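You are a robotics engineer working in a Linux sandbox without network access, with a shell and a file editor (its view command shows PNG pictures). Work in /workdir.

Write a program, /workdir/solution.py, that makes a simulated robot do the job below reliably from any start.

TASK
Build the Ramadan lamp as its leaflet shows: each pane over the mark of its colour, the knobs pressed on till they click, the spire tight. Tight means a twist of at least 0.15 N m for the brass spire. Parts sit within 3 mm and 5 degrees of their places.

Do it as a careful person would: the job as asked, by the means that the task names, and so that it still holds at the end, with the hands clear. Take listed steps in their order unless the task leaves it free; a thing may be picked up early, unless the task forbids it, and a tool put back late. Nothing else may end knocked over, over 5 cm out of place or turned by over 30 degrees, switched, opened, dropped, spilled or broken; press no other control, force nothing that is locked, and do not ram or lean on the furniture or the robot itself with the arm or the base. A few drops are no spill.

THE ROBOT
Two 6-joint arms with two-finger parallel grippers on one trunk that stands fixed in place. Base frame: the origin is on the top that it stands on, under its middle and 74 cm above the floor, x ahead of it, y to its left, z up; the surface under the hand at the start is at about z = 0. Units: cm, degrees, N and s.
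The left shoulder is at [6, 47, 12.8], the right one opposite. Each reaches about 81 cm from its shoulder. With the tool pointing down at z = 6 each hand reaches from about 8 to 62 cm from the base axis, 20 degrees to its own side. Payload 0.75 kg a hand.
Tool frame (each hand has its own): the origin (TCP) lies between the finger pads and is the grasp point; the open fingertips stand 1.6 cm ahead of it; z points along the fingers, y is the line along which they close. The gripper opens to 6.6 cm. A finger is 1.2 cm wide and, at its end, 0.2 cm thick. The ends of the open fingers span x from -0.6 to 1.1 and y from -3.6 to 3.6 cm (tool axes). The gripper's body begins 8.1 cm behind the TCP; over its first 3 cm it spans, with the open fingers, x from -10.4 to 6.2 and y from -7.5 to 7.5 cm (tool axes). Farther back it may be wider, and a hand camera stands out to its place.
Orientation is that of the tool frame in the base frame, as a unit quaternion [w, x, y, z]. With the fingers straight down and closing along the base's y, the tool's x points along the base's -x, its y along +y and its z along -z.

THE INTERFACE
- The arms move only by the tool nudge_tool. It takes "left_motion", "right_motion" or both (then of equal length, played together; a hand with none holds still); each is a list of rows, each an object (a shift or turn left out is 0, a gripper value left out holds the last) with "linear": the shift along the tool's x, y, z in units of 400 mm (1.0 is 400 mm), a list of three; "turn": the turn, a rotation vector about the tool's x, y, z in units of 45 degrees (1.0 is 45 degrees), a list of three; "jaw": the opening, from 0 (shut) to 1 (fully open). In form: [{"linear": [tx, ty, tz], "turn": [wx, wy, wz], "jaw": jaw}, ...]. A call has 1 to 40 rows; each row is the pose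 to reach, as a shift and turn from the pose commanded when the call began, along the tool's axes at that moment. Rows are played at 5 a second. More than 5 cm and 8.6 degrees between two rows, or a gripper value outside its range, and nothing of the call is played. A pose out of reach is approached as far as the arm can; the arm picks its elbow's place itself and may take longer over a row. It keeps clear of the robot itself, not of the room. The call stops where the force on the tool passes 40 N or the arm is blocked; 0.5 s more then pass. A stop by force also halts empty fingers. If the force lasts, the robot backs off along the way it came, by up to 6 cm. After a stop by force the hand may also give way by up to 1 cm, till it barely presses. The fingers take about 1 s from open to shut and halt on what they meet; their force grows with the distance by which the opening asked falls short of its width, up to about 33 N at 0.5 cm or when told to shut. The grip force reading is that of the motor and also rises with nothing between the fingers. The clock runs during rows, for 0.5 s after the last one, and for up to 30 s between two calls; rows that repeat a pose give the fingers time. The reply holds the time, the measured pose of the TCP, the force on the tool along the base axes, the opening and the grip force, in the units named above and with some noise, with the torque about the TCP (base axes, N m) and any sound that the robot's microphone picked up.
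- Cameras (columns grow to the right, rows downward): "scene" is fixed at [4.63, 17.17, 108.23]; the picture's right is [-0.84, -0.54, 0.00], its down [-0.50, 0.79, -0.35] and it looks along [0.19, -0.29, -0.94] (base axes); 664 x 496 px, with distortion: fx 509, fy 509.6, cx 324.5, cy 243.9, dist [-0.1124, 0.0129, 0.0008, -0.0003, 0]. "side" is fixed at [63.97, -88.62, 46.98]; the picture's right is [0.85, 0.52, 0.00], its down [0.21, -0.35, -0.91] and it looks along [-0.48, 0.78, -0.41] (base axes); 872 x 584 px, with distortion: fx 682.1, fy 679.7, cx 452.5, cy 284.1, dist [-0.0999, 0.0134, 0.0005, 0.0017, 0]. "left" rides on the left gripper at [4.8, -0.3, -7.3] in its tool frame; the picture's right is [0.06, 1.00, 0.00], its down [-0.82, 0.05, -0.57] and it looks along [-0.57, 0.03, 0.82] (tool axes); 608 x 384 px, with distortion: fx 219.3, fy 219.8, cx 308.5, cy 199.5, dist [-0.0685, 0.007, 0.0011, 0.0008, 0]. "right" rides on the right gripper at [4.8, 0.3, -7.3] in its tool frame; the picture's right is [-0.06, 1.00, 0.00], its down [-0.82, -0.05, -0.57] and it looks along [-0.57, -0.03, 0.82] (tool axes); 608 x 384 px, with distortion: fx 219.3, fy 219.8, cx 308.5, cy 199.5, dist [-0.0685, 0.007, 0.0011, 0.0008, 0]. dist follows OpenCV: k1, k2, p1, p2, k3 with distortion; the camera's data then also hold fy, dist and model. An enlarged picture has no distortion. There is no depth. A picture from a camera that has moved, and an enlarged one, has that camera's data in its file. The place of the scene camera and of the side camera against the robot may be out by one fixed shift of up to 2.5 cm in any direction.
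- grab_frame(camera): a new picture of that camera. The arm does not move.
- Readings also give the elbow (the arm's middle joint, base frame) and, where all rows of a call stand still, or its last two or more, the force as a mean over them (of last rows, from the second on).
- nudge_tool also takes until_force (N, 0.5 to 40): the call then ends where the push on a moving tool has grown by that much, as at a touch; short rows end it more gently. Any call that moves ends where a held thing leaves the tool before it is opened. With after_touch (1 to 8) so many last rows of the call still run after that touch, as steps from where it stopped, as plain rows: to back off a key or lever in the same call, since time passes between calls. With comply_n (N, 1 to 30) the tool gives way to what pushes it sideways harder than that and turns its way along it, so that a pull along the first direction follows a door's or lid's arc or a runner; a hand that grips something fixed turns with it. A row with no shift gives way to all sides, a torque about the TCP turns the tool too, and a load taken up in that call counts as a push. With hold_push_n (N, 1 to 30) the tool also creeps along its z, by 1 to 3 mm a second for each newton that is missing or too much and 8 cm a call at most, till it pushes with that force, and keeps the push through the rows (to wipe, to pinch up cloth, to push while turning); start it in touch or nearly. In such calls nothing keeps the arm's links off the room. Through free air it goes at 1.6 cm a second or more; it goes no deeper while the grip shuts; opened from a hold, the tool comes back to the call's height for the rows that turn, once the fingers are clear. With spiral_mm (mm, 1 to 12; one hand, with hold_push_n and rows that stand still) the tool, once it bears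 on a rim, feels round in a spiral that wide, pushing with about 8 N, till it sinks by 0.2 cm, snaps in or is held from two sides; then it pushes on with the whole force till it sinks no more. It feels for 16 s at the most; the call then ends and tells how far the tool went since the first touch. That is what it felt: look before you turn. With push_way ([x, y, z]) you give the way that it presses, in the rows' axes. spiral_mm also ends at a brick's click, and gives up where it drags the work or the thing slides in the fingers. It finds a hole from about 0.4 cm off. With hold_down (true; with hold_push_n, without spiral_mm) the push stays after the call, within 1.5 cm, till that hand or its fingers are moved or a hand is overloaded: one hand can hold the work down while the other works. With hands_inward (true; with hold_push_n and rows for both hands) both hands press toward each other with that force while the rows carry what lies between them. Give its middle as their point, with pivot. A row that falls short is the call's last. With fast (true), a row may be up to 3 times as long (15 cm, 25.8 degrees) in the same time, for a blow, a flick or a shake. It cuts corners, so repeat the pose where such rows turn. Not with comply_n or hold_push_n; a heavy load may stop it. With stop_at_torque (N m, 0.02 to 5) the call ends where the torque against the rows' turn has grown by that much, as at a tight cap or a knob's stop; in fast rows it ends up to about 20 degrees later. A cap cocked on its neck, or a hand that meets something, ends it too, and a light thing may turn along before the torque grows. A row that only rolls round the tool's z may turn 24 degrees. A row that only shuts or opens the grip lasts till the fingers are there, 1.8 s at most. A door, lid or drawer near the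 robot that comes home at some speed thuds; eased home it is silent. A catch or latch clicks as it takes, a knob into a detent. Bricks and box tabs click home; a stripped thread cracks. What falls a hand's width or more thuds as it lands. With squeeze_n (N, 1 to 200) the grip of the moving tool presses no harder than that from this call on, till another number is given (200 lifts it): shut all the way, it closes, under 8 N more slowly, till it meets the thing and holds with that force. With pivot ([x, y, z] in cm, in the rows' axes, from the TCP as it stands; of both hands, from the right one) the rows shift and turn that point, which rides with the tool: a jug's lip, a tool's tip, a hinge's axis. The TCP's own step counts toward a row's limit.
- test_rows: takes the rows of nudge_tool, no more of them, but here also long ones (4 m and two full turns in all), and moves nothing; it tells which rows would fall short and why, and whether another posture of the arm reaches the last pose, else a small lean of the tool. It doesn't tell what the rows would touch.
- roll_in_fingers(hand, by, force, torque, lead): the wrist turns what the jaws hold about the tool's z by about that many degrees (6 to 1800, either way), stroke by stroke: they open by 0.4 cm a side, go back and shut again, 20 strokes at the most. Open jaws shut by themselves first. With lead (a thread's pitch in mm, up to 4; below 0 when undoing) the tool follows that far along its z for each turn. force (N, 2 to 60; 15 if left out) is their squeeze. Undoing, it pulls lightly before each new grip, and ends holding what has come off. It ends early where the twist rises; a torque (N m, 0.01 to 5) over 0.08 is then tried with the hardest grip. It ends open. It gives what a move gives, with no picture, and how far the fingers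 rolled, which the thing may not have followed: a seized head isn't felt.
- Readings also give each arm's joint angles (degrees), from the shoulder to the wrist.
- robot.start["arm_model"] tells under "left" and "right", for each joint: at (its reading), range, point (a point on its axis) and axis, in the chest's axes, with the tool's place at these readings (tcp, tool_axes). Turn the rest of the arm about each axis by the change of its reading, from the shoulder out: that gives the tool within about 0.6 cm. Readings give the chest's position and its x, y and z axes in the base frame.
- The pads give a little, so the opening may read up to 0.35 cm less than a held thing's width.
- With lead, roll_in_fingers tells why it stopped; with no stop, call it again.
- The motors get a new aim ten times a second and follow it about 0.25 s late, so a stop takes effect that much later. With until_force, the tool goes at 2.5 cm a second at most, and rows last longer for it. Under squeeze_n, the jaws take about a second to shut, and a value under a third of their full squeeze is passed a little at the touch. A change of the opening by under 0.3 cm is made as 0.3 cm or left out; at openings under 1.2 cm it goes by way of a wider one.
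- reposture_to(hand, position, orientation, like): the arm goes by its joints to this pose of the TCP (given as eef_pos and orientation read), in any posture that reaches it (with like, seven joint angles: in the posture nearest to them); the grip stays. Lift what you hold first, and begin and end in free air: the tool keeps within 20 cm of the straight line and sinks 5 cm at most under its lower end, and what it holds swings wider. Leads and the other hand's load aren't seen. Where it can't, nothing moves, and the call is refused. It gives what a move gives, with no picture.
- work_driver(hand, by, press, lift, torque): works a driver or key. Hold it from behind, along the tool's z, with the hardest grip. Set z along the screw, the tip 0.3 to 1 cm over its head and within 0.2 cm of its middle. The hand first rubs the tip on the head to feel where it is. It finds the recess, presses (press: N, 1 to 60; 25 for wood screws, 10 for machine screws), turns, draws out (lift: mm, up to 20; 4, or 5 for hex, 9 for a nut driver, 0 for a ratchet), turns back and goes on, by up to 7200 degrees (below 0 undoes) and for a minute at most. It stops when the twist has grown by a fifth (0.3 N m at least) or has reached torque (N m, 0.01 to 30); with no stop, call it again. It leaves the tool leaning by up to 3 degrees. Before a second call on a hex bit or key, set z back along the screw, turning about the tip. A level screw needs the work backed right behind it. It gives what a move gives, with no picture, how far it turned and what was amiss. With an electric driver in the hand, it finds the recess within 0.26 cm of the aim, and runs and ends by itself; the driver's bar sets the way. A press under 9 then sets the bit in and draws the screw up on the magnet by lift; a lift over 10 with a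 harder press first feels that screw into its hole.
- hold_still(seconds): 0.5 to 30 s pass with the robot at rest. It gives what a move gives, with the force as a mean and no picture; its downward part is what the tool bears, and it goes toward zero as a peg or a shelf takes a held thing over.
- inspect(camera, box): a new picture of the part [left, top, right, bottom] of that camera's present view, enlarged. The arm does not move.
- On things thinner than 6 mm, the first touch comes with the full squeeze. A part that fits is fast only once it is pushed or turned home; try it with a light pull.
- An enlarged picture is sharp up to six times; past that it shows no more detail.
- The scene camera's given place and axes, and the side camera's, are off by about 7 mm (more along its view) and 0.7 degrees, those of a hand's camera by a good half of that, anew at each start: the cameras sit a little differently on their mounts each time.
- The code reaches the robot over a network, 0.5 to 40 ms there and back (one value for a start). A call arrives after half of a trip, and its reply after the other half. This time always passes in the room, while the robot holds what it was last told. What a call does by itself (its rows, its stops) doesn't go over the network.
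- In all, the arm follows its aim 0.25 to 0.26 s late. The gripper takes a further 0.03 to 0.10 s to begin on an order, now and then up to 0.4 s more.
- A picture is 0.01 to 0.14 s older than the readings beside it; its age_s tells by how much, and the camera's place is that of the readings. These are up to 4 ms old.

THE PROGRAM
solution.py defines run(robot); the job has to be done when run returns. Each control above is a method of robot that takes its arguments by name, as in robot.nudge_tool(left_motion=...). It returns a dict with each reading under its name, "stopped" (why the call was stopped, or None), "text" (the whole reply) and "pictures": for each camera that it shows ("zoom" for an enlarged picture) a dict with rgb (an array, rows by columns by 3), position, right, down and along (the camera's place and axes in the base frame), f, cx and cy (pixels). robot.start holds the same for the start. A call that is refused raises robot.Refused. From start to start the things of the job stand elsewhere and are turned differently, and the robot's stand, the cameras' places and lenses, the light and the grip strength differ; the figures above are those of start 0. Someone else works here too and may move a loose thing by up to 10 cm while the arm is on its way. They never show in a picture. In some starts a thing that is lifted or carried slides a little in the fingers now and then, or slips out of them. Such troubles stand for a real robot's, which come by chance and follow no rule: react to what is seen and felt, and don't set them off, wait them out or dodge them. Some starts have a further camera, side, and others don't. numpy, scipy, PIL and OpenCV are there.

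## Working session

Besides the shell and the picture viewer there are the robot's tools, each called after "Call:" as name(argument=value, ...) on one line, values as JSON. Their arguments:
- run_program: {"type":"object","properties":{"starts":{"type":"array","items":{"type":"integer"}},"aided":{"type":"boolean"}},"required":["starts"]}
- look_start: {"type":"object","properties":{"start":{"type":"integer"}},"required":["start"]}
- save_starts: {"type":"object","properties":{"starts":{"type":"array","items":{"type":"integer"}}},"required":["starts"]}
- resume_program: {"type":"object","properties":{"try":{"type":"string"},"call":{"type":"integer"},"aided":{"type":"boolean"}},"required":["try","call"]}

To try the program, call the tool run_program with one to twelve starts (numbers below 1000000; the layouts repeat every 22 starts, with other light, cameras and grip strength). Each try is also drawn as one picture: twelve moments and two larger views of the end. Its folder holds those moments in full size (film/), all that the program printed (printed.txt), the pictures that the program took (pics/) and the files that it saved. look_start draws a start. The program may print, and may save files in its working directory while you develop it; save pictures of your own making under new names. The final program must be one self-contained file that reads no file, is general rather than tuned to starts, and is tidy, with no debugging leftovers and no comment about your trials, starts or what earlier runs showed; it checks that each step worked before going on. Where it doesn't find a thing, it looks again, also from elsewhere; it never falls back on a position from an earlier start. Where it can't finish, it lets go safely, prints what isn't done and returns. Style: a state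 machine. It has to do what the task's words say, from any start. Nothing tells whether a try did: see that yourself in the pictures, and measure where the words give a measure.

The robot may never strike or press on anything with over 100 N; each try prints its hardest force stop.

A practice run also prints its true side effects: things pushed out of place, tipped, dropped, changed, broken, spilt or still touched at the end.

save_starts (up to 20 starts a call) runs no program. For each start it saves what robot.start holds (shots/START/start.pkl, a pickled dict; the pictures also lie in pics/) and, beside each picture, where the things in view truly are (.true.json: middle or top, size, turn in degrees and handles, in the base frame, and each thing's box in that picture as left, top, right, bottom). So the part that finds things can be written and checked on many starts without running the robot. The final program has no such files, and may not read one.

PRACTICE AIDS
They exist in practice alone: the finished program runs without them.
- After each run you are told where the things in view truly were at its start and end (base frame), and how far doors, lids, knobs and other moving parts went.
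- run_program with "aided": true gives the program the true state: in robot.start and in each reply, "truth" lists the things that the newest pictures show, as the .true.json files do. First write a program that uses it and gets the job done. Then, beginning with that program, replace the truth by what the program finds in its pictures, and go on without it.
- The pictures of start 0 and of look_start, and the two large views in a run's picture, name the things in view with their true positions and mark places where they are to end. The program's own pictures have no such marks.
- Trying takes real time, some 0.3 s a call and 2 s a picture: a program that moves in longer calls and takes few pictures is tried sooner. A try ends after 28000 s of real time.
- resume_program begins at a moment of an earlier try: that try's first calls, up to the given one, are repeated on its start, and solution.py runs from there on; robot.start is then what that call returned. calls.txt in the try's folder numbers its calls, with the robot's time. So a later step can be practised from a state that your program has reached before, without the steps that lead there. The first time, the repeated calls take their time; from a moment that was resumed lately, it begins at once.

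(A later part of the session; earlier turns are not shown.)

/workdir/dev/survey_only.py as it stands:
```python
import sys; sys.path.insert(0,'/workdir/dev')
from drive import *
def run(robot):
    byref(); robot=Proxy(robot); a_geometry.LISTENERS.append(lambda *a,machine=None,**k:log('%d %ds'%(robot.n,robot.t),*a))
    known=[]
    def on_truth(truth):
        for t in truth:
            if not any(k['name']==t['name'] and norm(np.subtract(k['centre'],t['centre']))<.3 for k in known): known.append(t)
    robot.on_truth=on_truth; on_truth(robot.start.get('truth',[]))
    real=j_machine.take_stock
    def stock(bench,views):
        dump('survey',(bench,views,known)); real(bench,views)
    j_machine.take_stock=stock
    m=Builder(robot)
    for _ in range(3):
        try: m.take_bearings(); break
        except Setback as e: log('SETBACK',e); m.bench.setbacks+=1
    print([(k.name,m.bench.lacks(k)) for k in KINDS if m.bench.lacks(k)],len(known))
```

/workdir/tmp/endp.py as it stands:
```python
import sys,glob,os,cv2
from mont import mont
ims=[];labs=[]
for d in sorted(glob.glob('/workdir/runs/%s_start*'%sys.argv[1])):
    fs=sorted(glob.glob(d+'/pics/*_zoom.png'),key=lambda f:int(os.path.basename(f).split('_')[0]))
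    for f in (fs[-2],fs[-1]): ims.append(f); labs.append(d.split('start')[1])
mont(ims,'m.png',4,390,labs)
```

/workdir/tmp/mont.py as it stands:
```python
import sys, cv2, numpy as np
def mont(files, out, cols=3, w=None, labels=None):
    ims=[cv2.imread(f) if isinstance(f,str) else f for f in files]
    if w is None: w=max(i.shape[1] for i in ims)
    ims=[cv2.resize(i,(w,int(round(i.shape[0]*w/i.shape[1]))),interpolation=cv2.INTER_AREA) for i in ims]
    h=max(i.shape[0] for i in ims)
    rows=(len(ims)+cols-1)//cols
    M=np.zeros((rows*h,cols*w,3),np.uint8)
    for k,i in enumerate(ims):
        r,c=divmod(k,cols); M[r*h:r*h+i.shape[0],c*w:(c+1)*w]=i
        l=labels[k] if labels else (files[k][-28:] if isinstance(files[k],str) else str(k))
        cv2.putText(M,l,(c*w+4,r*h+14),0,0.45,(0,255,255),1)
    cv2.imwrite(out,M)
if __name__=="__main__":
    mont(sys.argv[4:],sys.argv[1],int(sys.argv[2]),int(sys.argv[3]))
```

View /workdir/tmp/m.png

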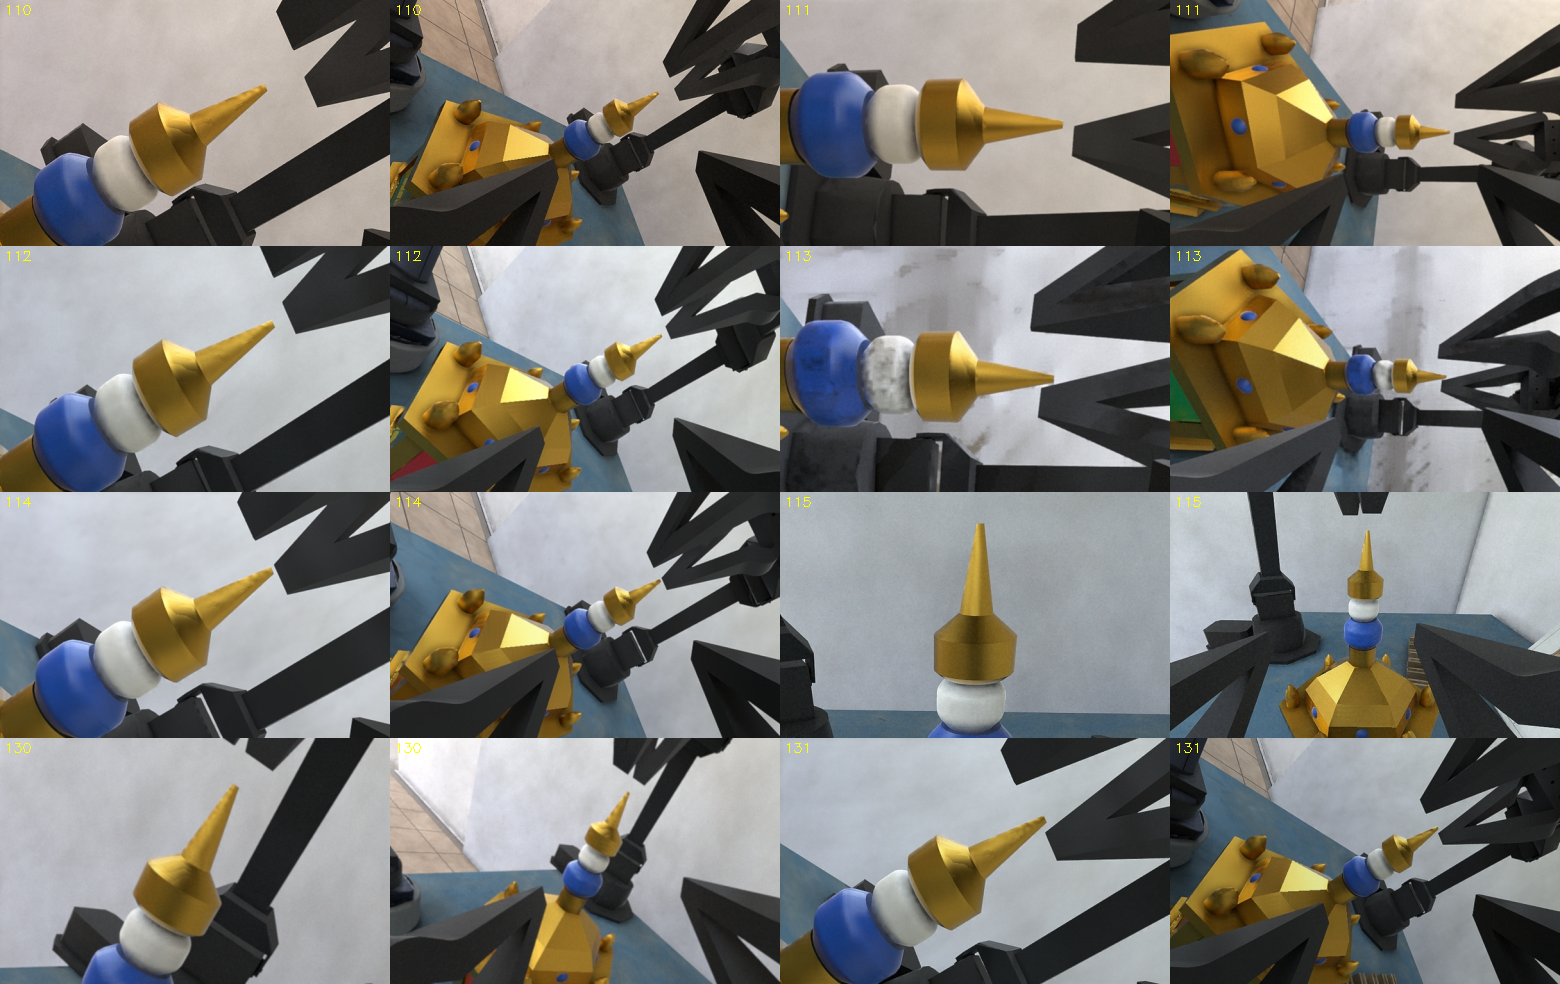

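View /workdir/tmp/m2.png

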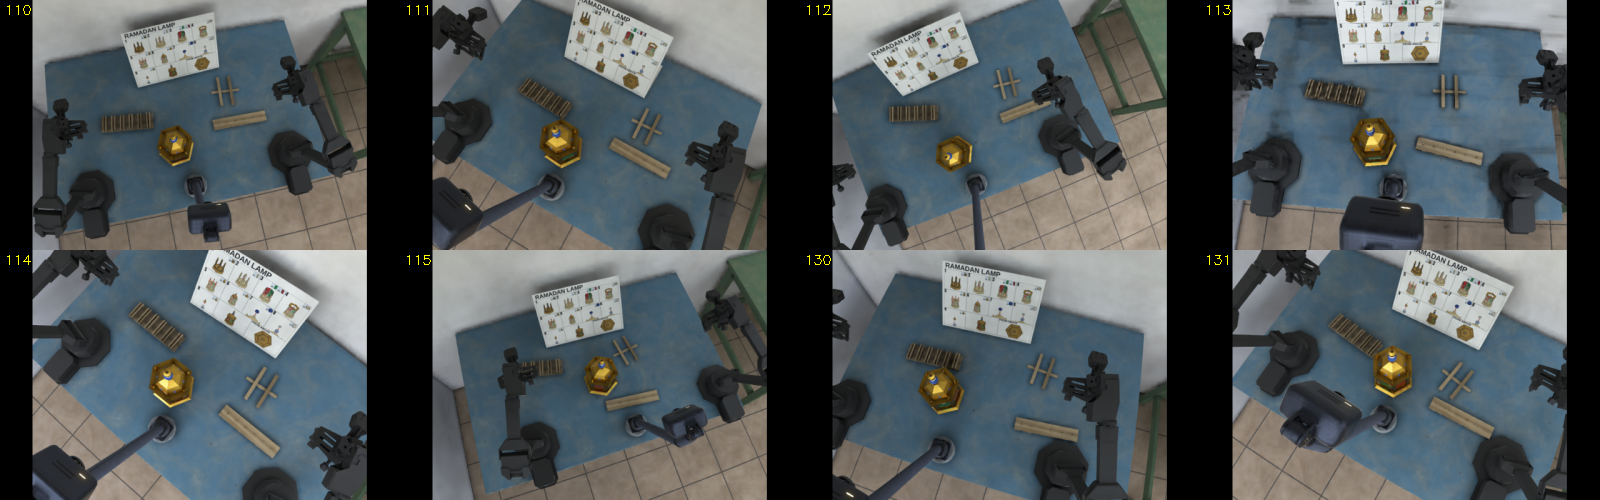

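Call:
run_program(starts=[116,117,118,119,120,121,170,150])

```text
start 116: the program ran to its end; ended at 2283 s after 2102 calls; force stops 0; side effects: none; picture: runs/051_start116/film.png
truly, at the start (base frame, cm): six-sided frame middle [30.4, -2.9, 7.3], turned 174.0 degrees; battery candle middle [13.1, 6.8, 4.3], turned -98.0 degrees; red pane middle [32.6, 34.1, 5.7], turned 0.0 degrees; green pane middle [32.7, 21.5, 5.7], turned 0.0 degrees; red pane middle [32.6, 29.9, 5.7], turned 0.0 degrees; green pane middle [32.7, 17.3, 5.7], turned 0.0 degrees; red pane middle [32.7, 25.7, 5.7], turned 0.0 degrees; green pane middle [32.7, 13.1, 5.7], turned 0.0 degrees; six-sided collar middle [36.3, -30.9, 1.7], turned -101.0 degrees; brass dome middle [29.7, -55.7, 5.9], turned -113.0 degrees; large blue bead middle [16.6, -1.7, 1.1], turned 1.0 degrees; small white bead middle [17.1, -10.4, 0.8], turned 86.0 degrees; corner knob middle [39.9, -16.4, 0.6], turned 7.0 degrees; corner knob middle [12.5, -6.6, 0.6], turned 121.0 degrees; corner knob middle [21.5, -15.4, 0.6], turned -165.0 degrees; corner knob middle [-2.2, -27.9, 0.6], turned 54.0 degrees
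truly, at the end (base frame, cm): six-sided frame middle [18.8, 6.8, 7.3], turned -149.0 degrees; battery candle middle [18.8, 6.8, 7.9], turned -108.0 degrees; red pane middle [24.4, 6.9, 8.1], turned -89.0 degrees; green pane middle [21.7, 2.0, 8.1], turned -149.0 degrees; red pane middle [16.0, 2.0, 8.1], turned -29.0 degrees; green pane middle [21.6, 11.6, 8.1], turned -29.0 degrees; red pane middle [16.0, 11.6, 8.1], turned -149.0 degrees; green pane middle [13.2, 6.7, 8.1], turned -89.0 degrees; six-sided collar middle [18.8, 6.8, 13.2], turned -90.0 degrees; brass dome middle [18.8, 6.8, 18.9], turned -31.0 degrees; large blue bead middle [18.8, 6.8, 21.3], turned 16.0 degrees; small white bead middle [18.8, 6.8, 23.2], turned 98.0 degrees; corner knob middle [18.7, 13.3, 14.9], turned -132.0 degrees; corner knob middle [13.1, 10.0, 14.9], turned -175.0 degrees; corner knob middle [18.9, 0.3, 14.9], turned -11.0 degrees; corner knob middle [24.4, 3.6, 14.9], turned -118.0 degrees
The spire is tightened with 0.33 N m.
The lamp is built.

start 117: the program ran to its end; ended at 2547 s after 2240 calls; force stops 0; side effects: none; picture: runs/051_start117/film.png
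truly, at the start (base frame, cm): six-sided frame middle [31.4, 8.2, 7.3], turned -91.0 degrees; battery candle middle [13.7, 13.4, 4.3], turned -160.0 degrees; red pane middle [33.1, 44.7, 5.7], turned 12.0 degrees; green pane middle [35.9, 32.3, 5.7], turned 12.0 degrees; red pane middle [34.0, 40.6, 5.7], turned 12.0 degrees; green pane middle [36.8, 28.2, 5.7], turned 12.0 degrees; red pane middle [34.9, 36.4, 5.7], turned 12.0 degrees; green pane middle [37.7, 24.1, 5.7], turned 12.0 degrees; six-sided collar middle [40.1, -10.4, 1.7], turned -91.0 degrees; brass dome middle [42.7, -28.2, 5.9], turned 87.0 degrees; large blue bead middle [46.5, 19.7, 1.1], turned -2.0 degrees; small white bead middle [57.9, 41.9, 0.8], turned -6.0 degrees; corner knob middle [49.1, 4.2, 0.6], turned -89.0 degrees; corner knob middle [15.7, -35.2, 0.6], turned -130.0 degrees; corner knob middle [28.4, -36.8, 0.6], turned -67.0 degrees; corner knob middle [19.0, -13.2, 0.6], turned 72.0 degrees
truly, at the end (base frame, cm): six-sided frame middle [22.0, 6.2, 7.3], turned -107.0 degrees; battery candle middle [22.1, 6.2, 7.9], turned 158.0 degrees; red pane middle [16.7, 7.9, 8.1], turned -107.0 degrees; green pane middle [17.9, 2.4, 8.1], turned -47.0 degrees; red pane middle [23.3, 0.8, 8.1], turned -167.0 degrees; green pane middle [27.4, 4.6, 8.1], turned -107.0 degrees; red pane middle [26.1, 10.0, 8.1], turned -47.0 degrees; green pane middle [20.8, 11.6, 8.1], turned 13.0 degrees; six-sided collar middle [22.0, 6.2, 13.2], turned -108.0 degrees; brass dome middle [22.0, 6.2, 18.9], turned 131.0 degrees; large blue bead middle [22.0, 6.2, 21.3], turned -29.0 degrees; small white bead middle [22.0, 6.3, 23.2], turned -74.0 degrees; corner knob middle [23.9, 12.4, 14.9],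 turned 29.0 degrees; corner knob middle [20.1, 0.0, 14.9], turned -136.0 degrees; corner knob middle [28.3, 7.6, 14.9], turned -31.0 degrees; corner knob middle [15.7, 4.8, 14.9], turned -43.0 degrees
Setback at 204 s: no free way for the arm.
Setback at 1714 s: the right arm was stopped: out of reach.
Setback at 1822 s: the right arm was stopped: out of reach.
The spire is tightened with 0.35 N m.
The lamp is built.

start 118: the program ran to its end; ended at 2403 s after 2165 calls; force stops 0; side effects: none; picture: runs/051_start118/film.png
truly, at the start (base frame, cm): six-sided frame middle [33.4, -1.4, 7.3], turned -88.0 degrees; battery candle middle [10.6, -9.9, 4.3], turned -73.0 degrees; red pane middle [34.0, 40.8, 5.7], turned 9.0 degrees; green pane middle [35.9, 28.4, 5.7], turned 9.0 degrees; red pane middle [34.6, 36.7, 5.7], turned 9.0 degrees; green pane middle [36.5, 24.2, 5.7], turned 9.0 degrees; red pane middle [35.2, 32.5, 5.7], turned 9.0 degrees; green pane middle [37.1, 20.1, 5.7], turned 9.0 degrees; six-sided collar middle [41.0, -24.1, 1.7], turned -95.0 degrees; brass dome middle [31.4, -51.7, 5.9], turned 165.0 degrees; large blue bead middle [47.1, 11.9, 1.1], turned -169.0 degrees; small white bead middle [49.2, 33.7, 0.8], turned 72.0 degrees; corner knob middle [38.3, 14.7, 0.6], turned 176.0 degrees; corner knob middle [17.0, -3.7, 0.6], turned -55.0 degrees; corner knob middle [47.7, -1.4, 0.6], turned 142.0 degrees; corner knob middle [29.1, -27.2, 0.6], turned 16.0 degrees
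truly, at the end (base frame, cm): six-sided frame middle [20.3, 6.1, 7.3], turned -85.0 degrees; battery candle middle [20.2, 6.1, 7.9], turned -84.0 degrees; red pane middle [14.7, 5.6, 8.1], turned -85.0 degrees; green pane middle [17.0, 10.6, 8.1], turned -145.0 degrees; red pane middle [23.5, 1.5, 8.1], turned -145.0 degrees; green pane middle [17.9, 1.0, 8.1], turned -25.0 degrees; red pane middle [22.6, 11.1, 8.1], turned -25.0 degrees; green pane middle [25.8, 6.6, 8.1], turned -84.0 degrees; six-sided collar middle [20.3, 6.1, 13.2], turned -85.0 degrees; brass dome middle [20.3, 6.1, 18.9], turned -86.0 degrees; large blue bead middle [20.3, 6.1, 21.3], turned -180.0 degrees; small white bead middle [20.2, 6.1, 23.2], turned -7.0 degrees; corner knob middle [15.0, 2.3, 14.9], turned -1.0 degrees; corner knob middle [25.5, 9.8, 14.9], turned 36.0 degrees; corner knob middle [20.9, -0.4, 14.9], turned -7.0 degrees; corner knob middle [19.7, 12.5, 14.9], turned -70.0 degrees
Setback at 1554 s: the fingers have not got the knob.
Setback at 1581 s: the right arm was stopped: stopped in row 2 (right hand): the held thing left the tool.
Setback at 1685 s: the knob is not home.
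Setback at 2327 s: the left arm was stopped: stopped in row 2 (left hand): the held thing left the tool.
Setback at 2335 s: the spire is not home.
The spire is tightened with 0.35 N m.
The lamp is built.

start 119: the program ran to its end; ended at 2193 s after 2048 calls; force stops 0; side effects: none; picture: runs/051_start119/film.png
truly, at the start (base frame, cm): six-sided frame middle [32.9, 0.5, 7.3], turned -94.0 degrees; battery candle middle [35.1, 41.9, 4.3], turned -18.0 degrees; red pane middle [43.8, 37.3, 5.7], turned 13.0 degrees; green pane middle [46.7, 25.0, 5.7], turned 13.0 degrees; red pane middle [44.8, 33.2, 5.7], turned 13.0 degrees; green pane middle [47.6, 20.9, 5.7], turned 13.0 degrees; red pane middle [45.7, 29.1, 5.7], turned 13.0 degrees; green pane middle [48.6, 16.8, 5.7], turned 13.0 degrees; six-sided collar middle [41.1, -24.3, 1.7], turned -91.0 degrees; brass dome middle [39.4, -49.0, 5.9], turned -26.0 degrees; large blue bead middle [17.7, -4.8, 1.1], turned 50.0 degrees; small white bead middle [19.4, 38.0, 0.8], turned -175.0 degrees; corner knob middle [54.0, -30.5, 0.6], turned -151.0 degrees; corner knob middle [34.1, -11.9, 0.6], turned -170.0 degrees; corner knob middle [24.4, -35.4, 1.9], turned 85.0 degrees; corner knob middle [17.1, -14.9, 0.6], turned -24.0 degrees
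truly, at the end (base frame, cm): six-sided frame middle [23.6, 6.9, 7.3], turned -90.0 degrees; battery candle middle [23.6, 6.8, 7.9], turned -78.0 degrees; red pane middle [18.0, 6.9, 8.1], turned -90.0 degrees; green pane middle [29.2, 6.9, 8.1], turned -91.0 degrees; red pane middle [26.4, 2.1, 8.1], turned 30.0 degrees; green pane middle [20.9, 11.8, 8.1], turned -150.0 degrees; red pane middle [26.5, 11.7, 8.1], turned -30.0 degrees; green pane middle [20.7, 2.1, 8.1], turned -30.0 degrees; six-sided collar middle [23.6, 6.9, 13.2], turned 29.0 degrees; brass dome middle [23.6, 6.9, 18.9], turned 28.0 degrees; large blue bead middle [23.6, 6.9, 21.3], turned 24.0 degrees; small white bead middle [23.6, 6.9, 23.2], turned -176.0 degrees; corner knob middle [23.6, 0.4, 14.9], turned -179.0 degrees; corner knob middle [18.0, 3.7, 14.9], turned -119.0 degrees; corner knob middle [23.6, 13.3, 14.9], turned -150.0 degrees; corner knob middle [18.0, 10.1, 14.9], turned -161.0 degrees
The spire is tightened with 0.35 N m.
The lamp is built.

start 120: the program ran to its end; ended at 2481 s after 2285 calls; force stops 0; side effects: none; picture: runs/051_start120/film.png
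truly, at the start (base frame, cm): six-sided frame middle [29.8, 12.5, 7.3], turned 13.0 degrees; battery candle middle [24.4, 25.6, 4.3], turned 144.0 degrees; red pane middle [40.2, 47.1, 5.7], turned -9.0 degrees; green pane middle [38.3, 34.6, 5.7], turned -9.0 degrees; red pane middle [39.5, 42.9, 5.7], turned -9.0 degrees; green pane middle [37.6, 30.5, 5.7], turned -9.0 degrees; red pane middle [38.9, 38.8, 5.7], turned -9.0 degrees; green pane middle [37.0, 26.3, 5.7], turned -9.0 degrees; six-sided collar middle [42.3, -8.2, 1.7], turned -91.0 degrees; brass dome middle [36.0, -36.9, 5.9], turned -171.0 degrees; large blue bead middle [12.8, 30.3, 1.1], turned 160.0 degrees; small white bead middle [35.0, 57.5, 0.8], turned 7.0 degrees; corner knob middle [31.2, -17.7, 0.6], turned -168.0 degrees; corner knob middle [42.7, 6.4, 0.6], turned 139.0 degrees; corner knob middle [31.6, -4.7, 0.6], turned 14.0 degrees; corner knob middle [15.7, -8.5, 0.6], turned 61.0 degrees
truly, at the end (base frame, cm): six-sided frame middle [16.2, 7.5, 7.3], turned 15.0 degrees; battery candle middle [16.2, 7.4, 7.9], turned 114.0 degrees; red pane middle [10.8, 8.9, 8.1], turned -105.0 degrees; green pane middle [21.6, 6.0, 8.1], turned -104.0 degrees; red pane middle [17.7, 2.1, 8.1], turned -165.0 degrees; green pane middle [12.3, 3.4, 8.1], turned -44.0 degrees; red pane middle [20.1, 11.4, 8.1], turned -44.0 degrees; green pane middle [14.8, 12.9, 8.1], turned -164.0 degrees; six-sided collar middle [16.2, 7.5, 13.2], turned -105.0 degrees; brass dome middle [16.2, 7.5, 18.9], turned -106.0 degrees; large blue bead middle [16.2, 7.5, 21.3], turned 140.0 degrees; small white bead middle [16.2, 7.4, 23.2], turned -73.0 degrees; corner knob middle [20.8, 2.9, 14.9], turned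 -12.0 degrees; corner knob middle [14.6, 1.2, 14.9], turned -10.0 degrees; corner knob middle [17.9, 13.7, 14.9], turned 109.0 degrees; corner knob middle [22.5, 9.2, 14.9], turned -28.0 degrees
The spire is tightened with 0.42 N m.
The lamp is built.

start 121: the program ran to its end; ended at 2462 s after 2135 calls; force stops 0; side effects: none; picture: runs/051_start121/film.png
truly, at the start (base frame, cm): six-sided frame middle [28.0, 5.3, 7.3], turned -90.0 degrees; battery candle middle [20.3, 31.7, 4.3], turned 116.0 degrees; red pane middle [40.1, 42.9, 5.7], turned -7.0 degrees; green pane middle [38.6, 30.4, 5.7], turned -7.0 degrees; red pane middle [39.6, 38.7, 5.7], turned -7.0 degrees; green pane middle [38.2, 26.2, 5.7], turned -7.0 degrees; red pane middle [39.1, 34.5, 5.7], turned -7.0 degrees; green pane middle [37.7, 22.0, 5.7], turned -7.0 degrees; six-sided collar middle [33.6, -20.0, 1.7], turned -89.0 degrees; brass dome middle [30.5, -44.5, 5.9], turned 51.0 degrees; large blue bead middle [40.2, 7.7, 1.1], turned -50.0 degrees; small white bead middle [11.0, 20.2, 0.8], turned -69.0 degrees; corner knob middle [12.2, 6.1, 0.6], turned -66.0 degrees; corner knob middle [5.8, -8.4, 0.6], turned -76.0 degrees; corner knob middle [15.0, -0.4, 0.6], turned -80.0 degrees; corner knob middle [43.9, -2.0, 0.6], turned 94.0 degrees
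truly, at the end (base frame, cm): six-sided frame middle [25.0, 7.8, 7.3], turned -93.0 degrees; battery candle middle [25.1, 7.8, 7.9], turned 96.0 degrees; red pane middle [28.0, 12.6, 8.1], turned -33.0 degrees; green pane middle [22.0, 3.2, 8.1], turned -33.0 degrees; red pane middle [27.5, 2.9, 8.1], turned 27.0 degrees; green pane middle [22.5, 12.8, 8.1], turned -153.0 degrees; red pane middle [19.4, 8.1, 8.1], turned -92.0 degrees; green pane middle [30.6, 7.6, 8.1], turned -92.0 degrees; six-sided collar middle [25.0, 7.8, 13.2], turned -93.0 degrees; brass dome middle [25.0, 7.8, 18.9], turned 86.0 degrees; large blue bead middle [25.0, 7.8, 21.3], turned -79.0 degrees; small white bead middle [25.0, 7.9, 23.2], turned -57.0 degrees; corner knob middle [30.5, 4.3, 14.9], turned -32.0 degrees; corner knob middle [30.8, 10.8, 14.9], turned -113.0 degrees; corner knob middle [25.3, 14.3, 14.9], turned -142.0 degrees; corner knob middle [24.7, 1.4, 14.9], turned -17.0 degrees
Setback at 1235 s: the knob is not home.
Setback at 1586 s: the knob is not where it was.
Setback at 2037 s: the left arm was stopped: stopped in row 7 (left hand): the held thing left the tool.
The spire is tightened with 0.31 N m.
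The lamp is built.

start 170: the program ran to its end; ended at 2388 s after 2175 calls; force stops 0; side effects: none; picture: runs/051_start170/film.png
truly, at the start (base frame, cm): six-sided frame middle [33.7, 5.0, 7.3], turned -12.0 degrees; battery candle middle [48.5, 9.0, 4.3], turned -151.0 degrees; red pane middle [44.1, 44.1, 5.7], turned 4.0 degrees; green pane middle [45.0, 31.5, 5.7], turned 4.0 degrees; red pane middle [44.4, 39.9, 5.7], turned 4.0 degrees; green pane middle [45.2, 27.3, 5.7], turned 4.0 degrees; red pane middle [44.7, 35.7, 5.7], turned 4.0 degrees; green pane middle [45.5, 23.1, 5.7], turned 4.0 degrees; six-sided collar middle [40.4, -16.4, 1.7], turned -92.0 degrees; brass dome middle [58.0, -31.4, 5.9], turned 123.0 degrees; large blue bead middle [16.1, 2.9, 1.1], turned 151.0 degrees; small white bead middle [27.9, 26.1, 0.8], turned -155.0 degrees; corner knob middle [10.2, -8.8, 0.6], turned 116.0 degrees; corner knob middle [29.3, -14.2, 0.6], turned -126.0 degrees; corner knob middle [45.7, -27.6, 0.6], turned 25.0 degrees; corner knob middle [28.8, -10.2, 0.6], turned 29.0 degrees
truly, at the end (base frame, cm): six-sided frame middle [24.7, 7.8, 7.3], turned -16.0 degrees; battery candle middle [24.7, 7.7, 7.9], turned -154.0 degrees; red pane middle [30.1, 9.1, 8.1], turned -76.0 degrees; green pane middle [26.2, 13.1, 8.1], turned -16.0 degrees; red pane middle [20.8, 11.7, 8.1], turned -136.0 degrees; green pane middle [28.6, 3.8, 8.1], turned -136.0 degrees; red pane middle [23.2, 2.4, 8.1], turned -16.0 degrees; green pane middle [19.3, 6.4, 8.1], turned -76.0 degrees; six-sided collar middle [24.7, 7.8, 13.2], turned -136.0 degrees; brass dome middle [24.7, 7.8, 18.9], turned 162.0 degrees; large blue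 bead middle [24.6, 7.8, 21.3], turned 109.0 degrees; small white bead middle [24.6, 7.8, 23.2], turned -121.0 degrees; corner knob middle [18.4, 9.5, 14.9], turned -120.0 degrees; corner knob middle [26.2, 1.5, 14.9], turned -177.0 degrees; corner knob middle [23.1, 14.0, 14.9], turned -134.0 degrees; corner knob middle [29.3, 12.3, 14.9], turned -64.0 degrees
Setback at 1117 s: the collar does not go in.
Setback at 1884 s: the white bead is not where it was.
Setback at 1917 s: the white bead is not where it was.
The spire is tightened with 0.42 N m.
The lamp is built.

start 150: the program ran to its end; ended at 2635 s after 2254 calls; force stops 0; side effects: none; picture: runs/051_start150/film.png
truly, at the start (base frame, cm): six-sided frame middle [23.3, 9.3, 7.3], turned -89.0 degrees; battery candle middle [0.0, 16.8, 4.3], turned 50.0 degrees; red pane middle [23.3, 41.9, 5.7], turned 25.0 degrees; green pane middle [28.7, 30.5, 5.7], turned 25.0 degrees; red pane middle [25.1, 38.1, 5.7], turned 25.0 degrees; green pane middle [30.5, 26.7, 5.7], turned 25.0 degrees; red pane middle [26.9, 34.3, 5.7], turned 25.0 degrees; green pane middle [32.3, 22.9, 5.7], turned 25.0 degrees; six-sided collar middle [32.6, -12.5, 1.7], turned -90.0 degrees; brass dome middle [27.8, -28.4, 5.9], turned 86.0 degrees; large blue bead middle [11.9, 35.7, 1.1], turned 101.0 degrees; small white bead middle [8.4, 17.9, 0.8], turned 24.0 degrees; corner knob middle [12.0, 0.7, 0.6], turned 36.0 degrees; corner knob middle [3.6, -6.6, 0.6], turned 156.0 degrees; corner knob middle [12.0, 7.5, 0.6], turned -70.0 degrees; corner knob middle [22.3, -9.5, 0.6], turned 158.0 degrees
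truly, at the end (base frame, cm): six-sided frame middle [23.3, 9.3, 7.3], turned -89.0 degrees; battery candle middle [23.3, 9.3, 7.9], turned 97.0 degrees; red pane middle [26.0, 14.1, 8.1], turned -29.0 degrees; green pane middle [20.5, 14.1, 8.1], turned -149.0 degrees; red pane middle [26.1, 4.5, 8.1], turned -149.0 degrees; green pane middle [28.9, 9.3, 8.1], turned -89.0 degrees; red pane middle [17.6, 9.2, 8.1], turned -90.0 degrees; green pane middle [20.5, 4.4, 8.1], turned -29.0 degrees; six-sided collar middle [23.3, 9.3, 13.2], turned -90.0 degrees; brass dome middle [23.3, 9.3, 18.9], turned 89.0 degrees; large blue bead middle [23.2, 9.3, 21.3], turned -158.0 degrees; small white bead middle [23.2, 9.3, 23.2], turned 30.0 degrees; corner knob middle [23.2, 15.8, 14.9], turned -116.0 degrees; corner knob middle [17.7, 6.0, 14.9], turned -13.0 degrees; corner knob middle [17.6, 12.5, 14.9], turned -87.0 degrees; corner knob middle [23.3, 2.8, 14.9], turned -75.0 degrees
Setback at 1184 s: the knob is not where it was.
Setback at 2075 s: the left arm was stopped: out of reach.
Setback at 2096 s: the left arm was stopped: out of reach.
Setback at 2100 s: the left arm was stopped: out of reach.
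Setback at 2157 s: the spire is not where it was.
The spire is tightened with 0.35 N m.
The lamp is built.
```

```bash
cd /workdir/tmp; cmp ../solution.py final_v2.py && echo same; python endp.py 051; python - <<'E'
import glob,cv2,os
from mont import mont
ims=[];labs=[]
for d in sorted(glob.glob('/workdir/runs/051_start*')):
    f=sorted(glob.glob(d+'/film/*.png'))[-1]; ims.append(f); labs.append(d[-3:])
mont(ims,'m2.png',4,400,labs)
ims=[];labs=[]
for run,t in (('050_start114',1872),('051_start118',1581),('051_start118',2327),('051_start121',2037),('051_start150',2157),('051_start170',1884),('051_start170',1917),('050_start114',891)):
    d='/workdir/runs/'+run
    fs=sorted(glob.glob(d+'/pics/*_zoom.png'),key=lambda f:int(os.path.basename(f).split('_')[0]))
    ts=[float(l.split()[1]) for l in open(d+'/calls.txt') if 'inspect' in l]
    k=max(i for i,x in enumerate(ts) if x<=t+.6)
    for j in (k-1,k): ims.append(fs[j]); labs.append('%s %ds (event %d)'%(run[-3:],ts[j],t))
mont(ims,'m3.png',4,390,labs)
E
```

```text
same
```

View /workdir/tmp/m.png

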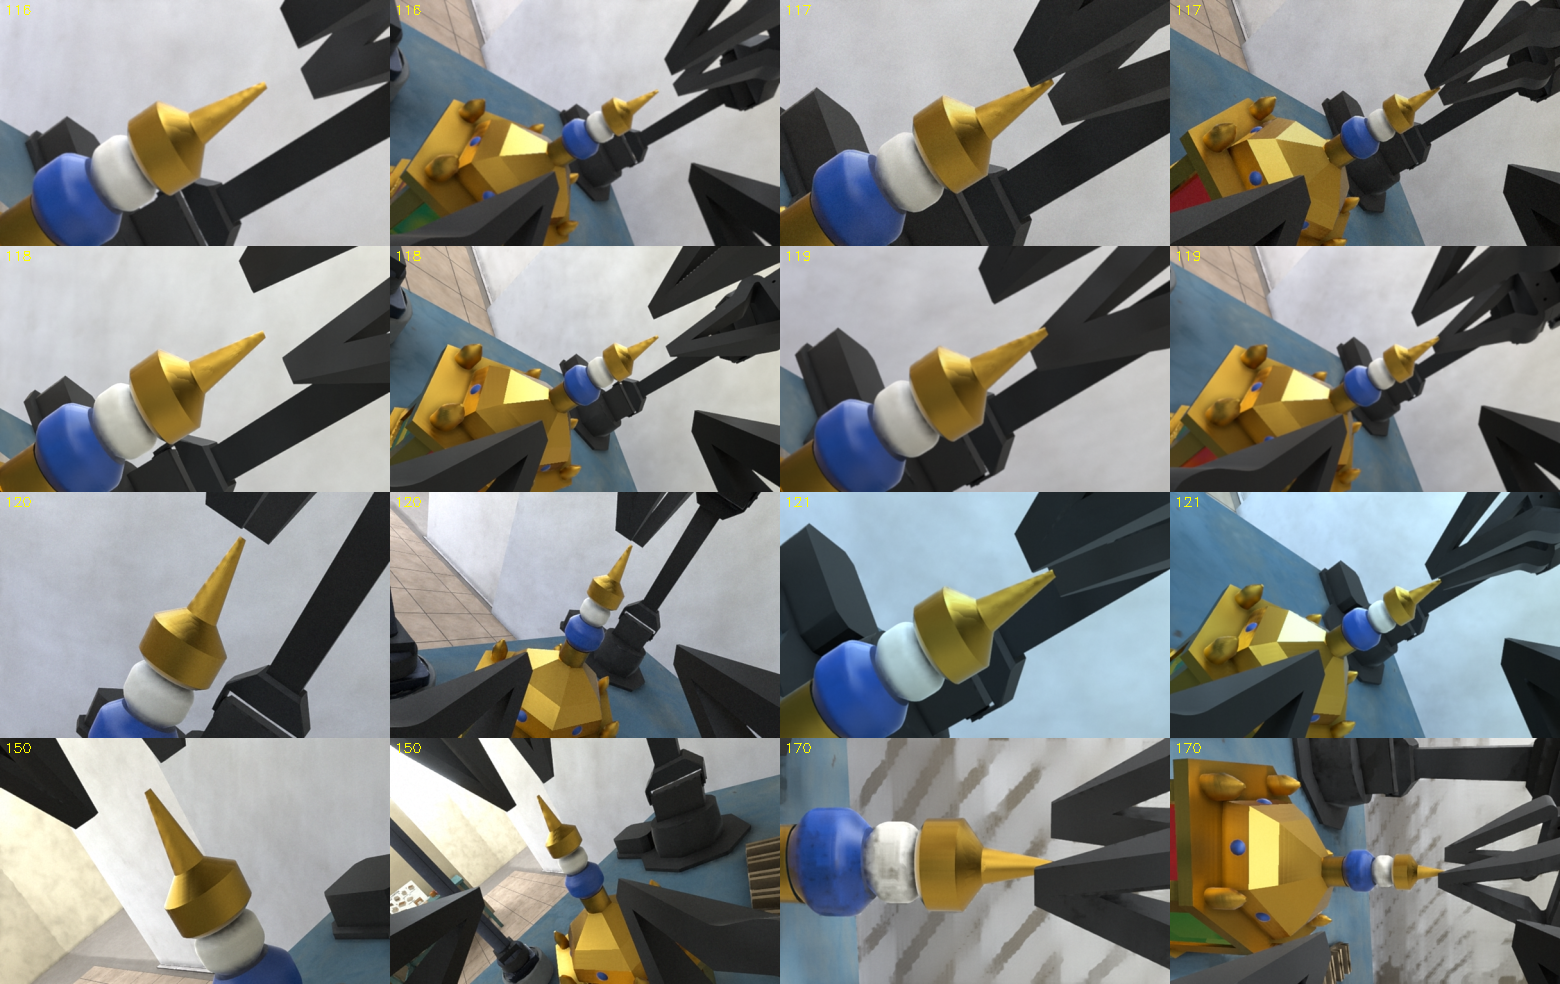

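View /workdir/tmp/m2.png

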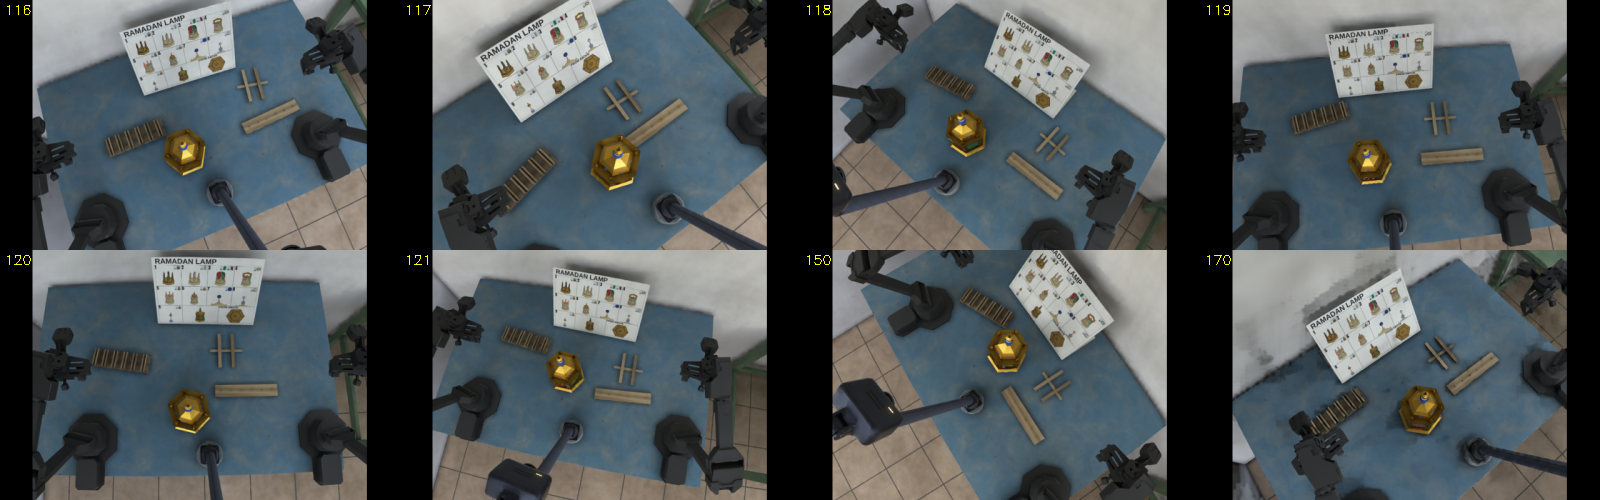

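View /workdir/tmp/m3.png

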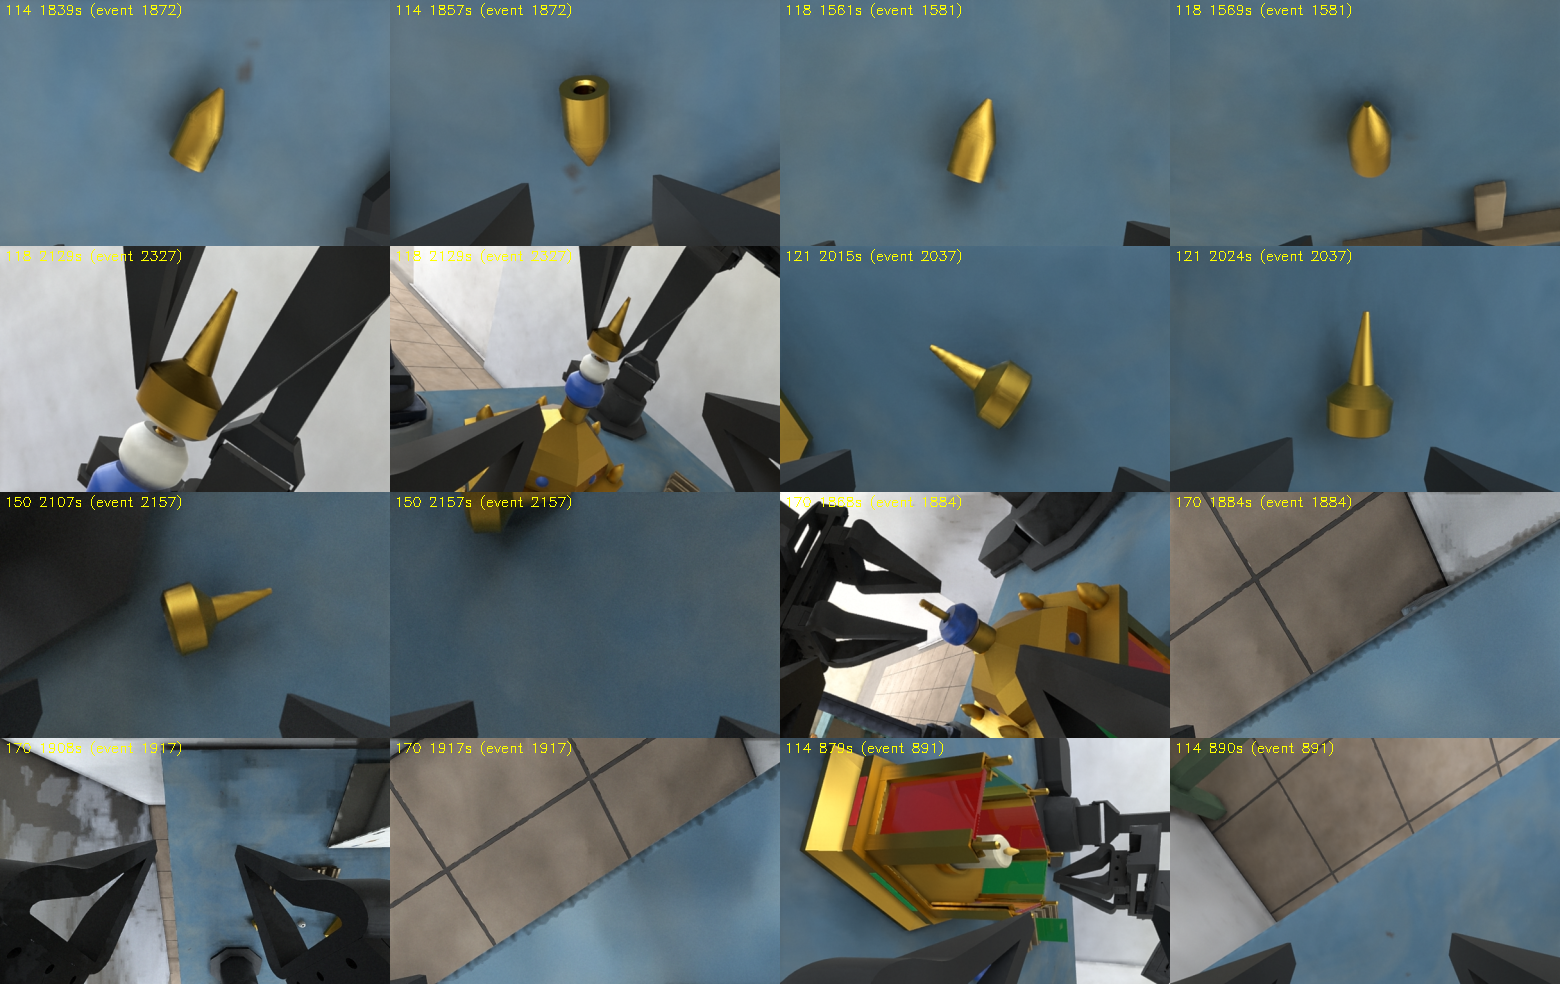

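```bash
cd /workdir; cp dev/survey_only.py solution.py
```

```text
(no output)
```

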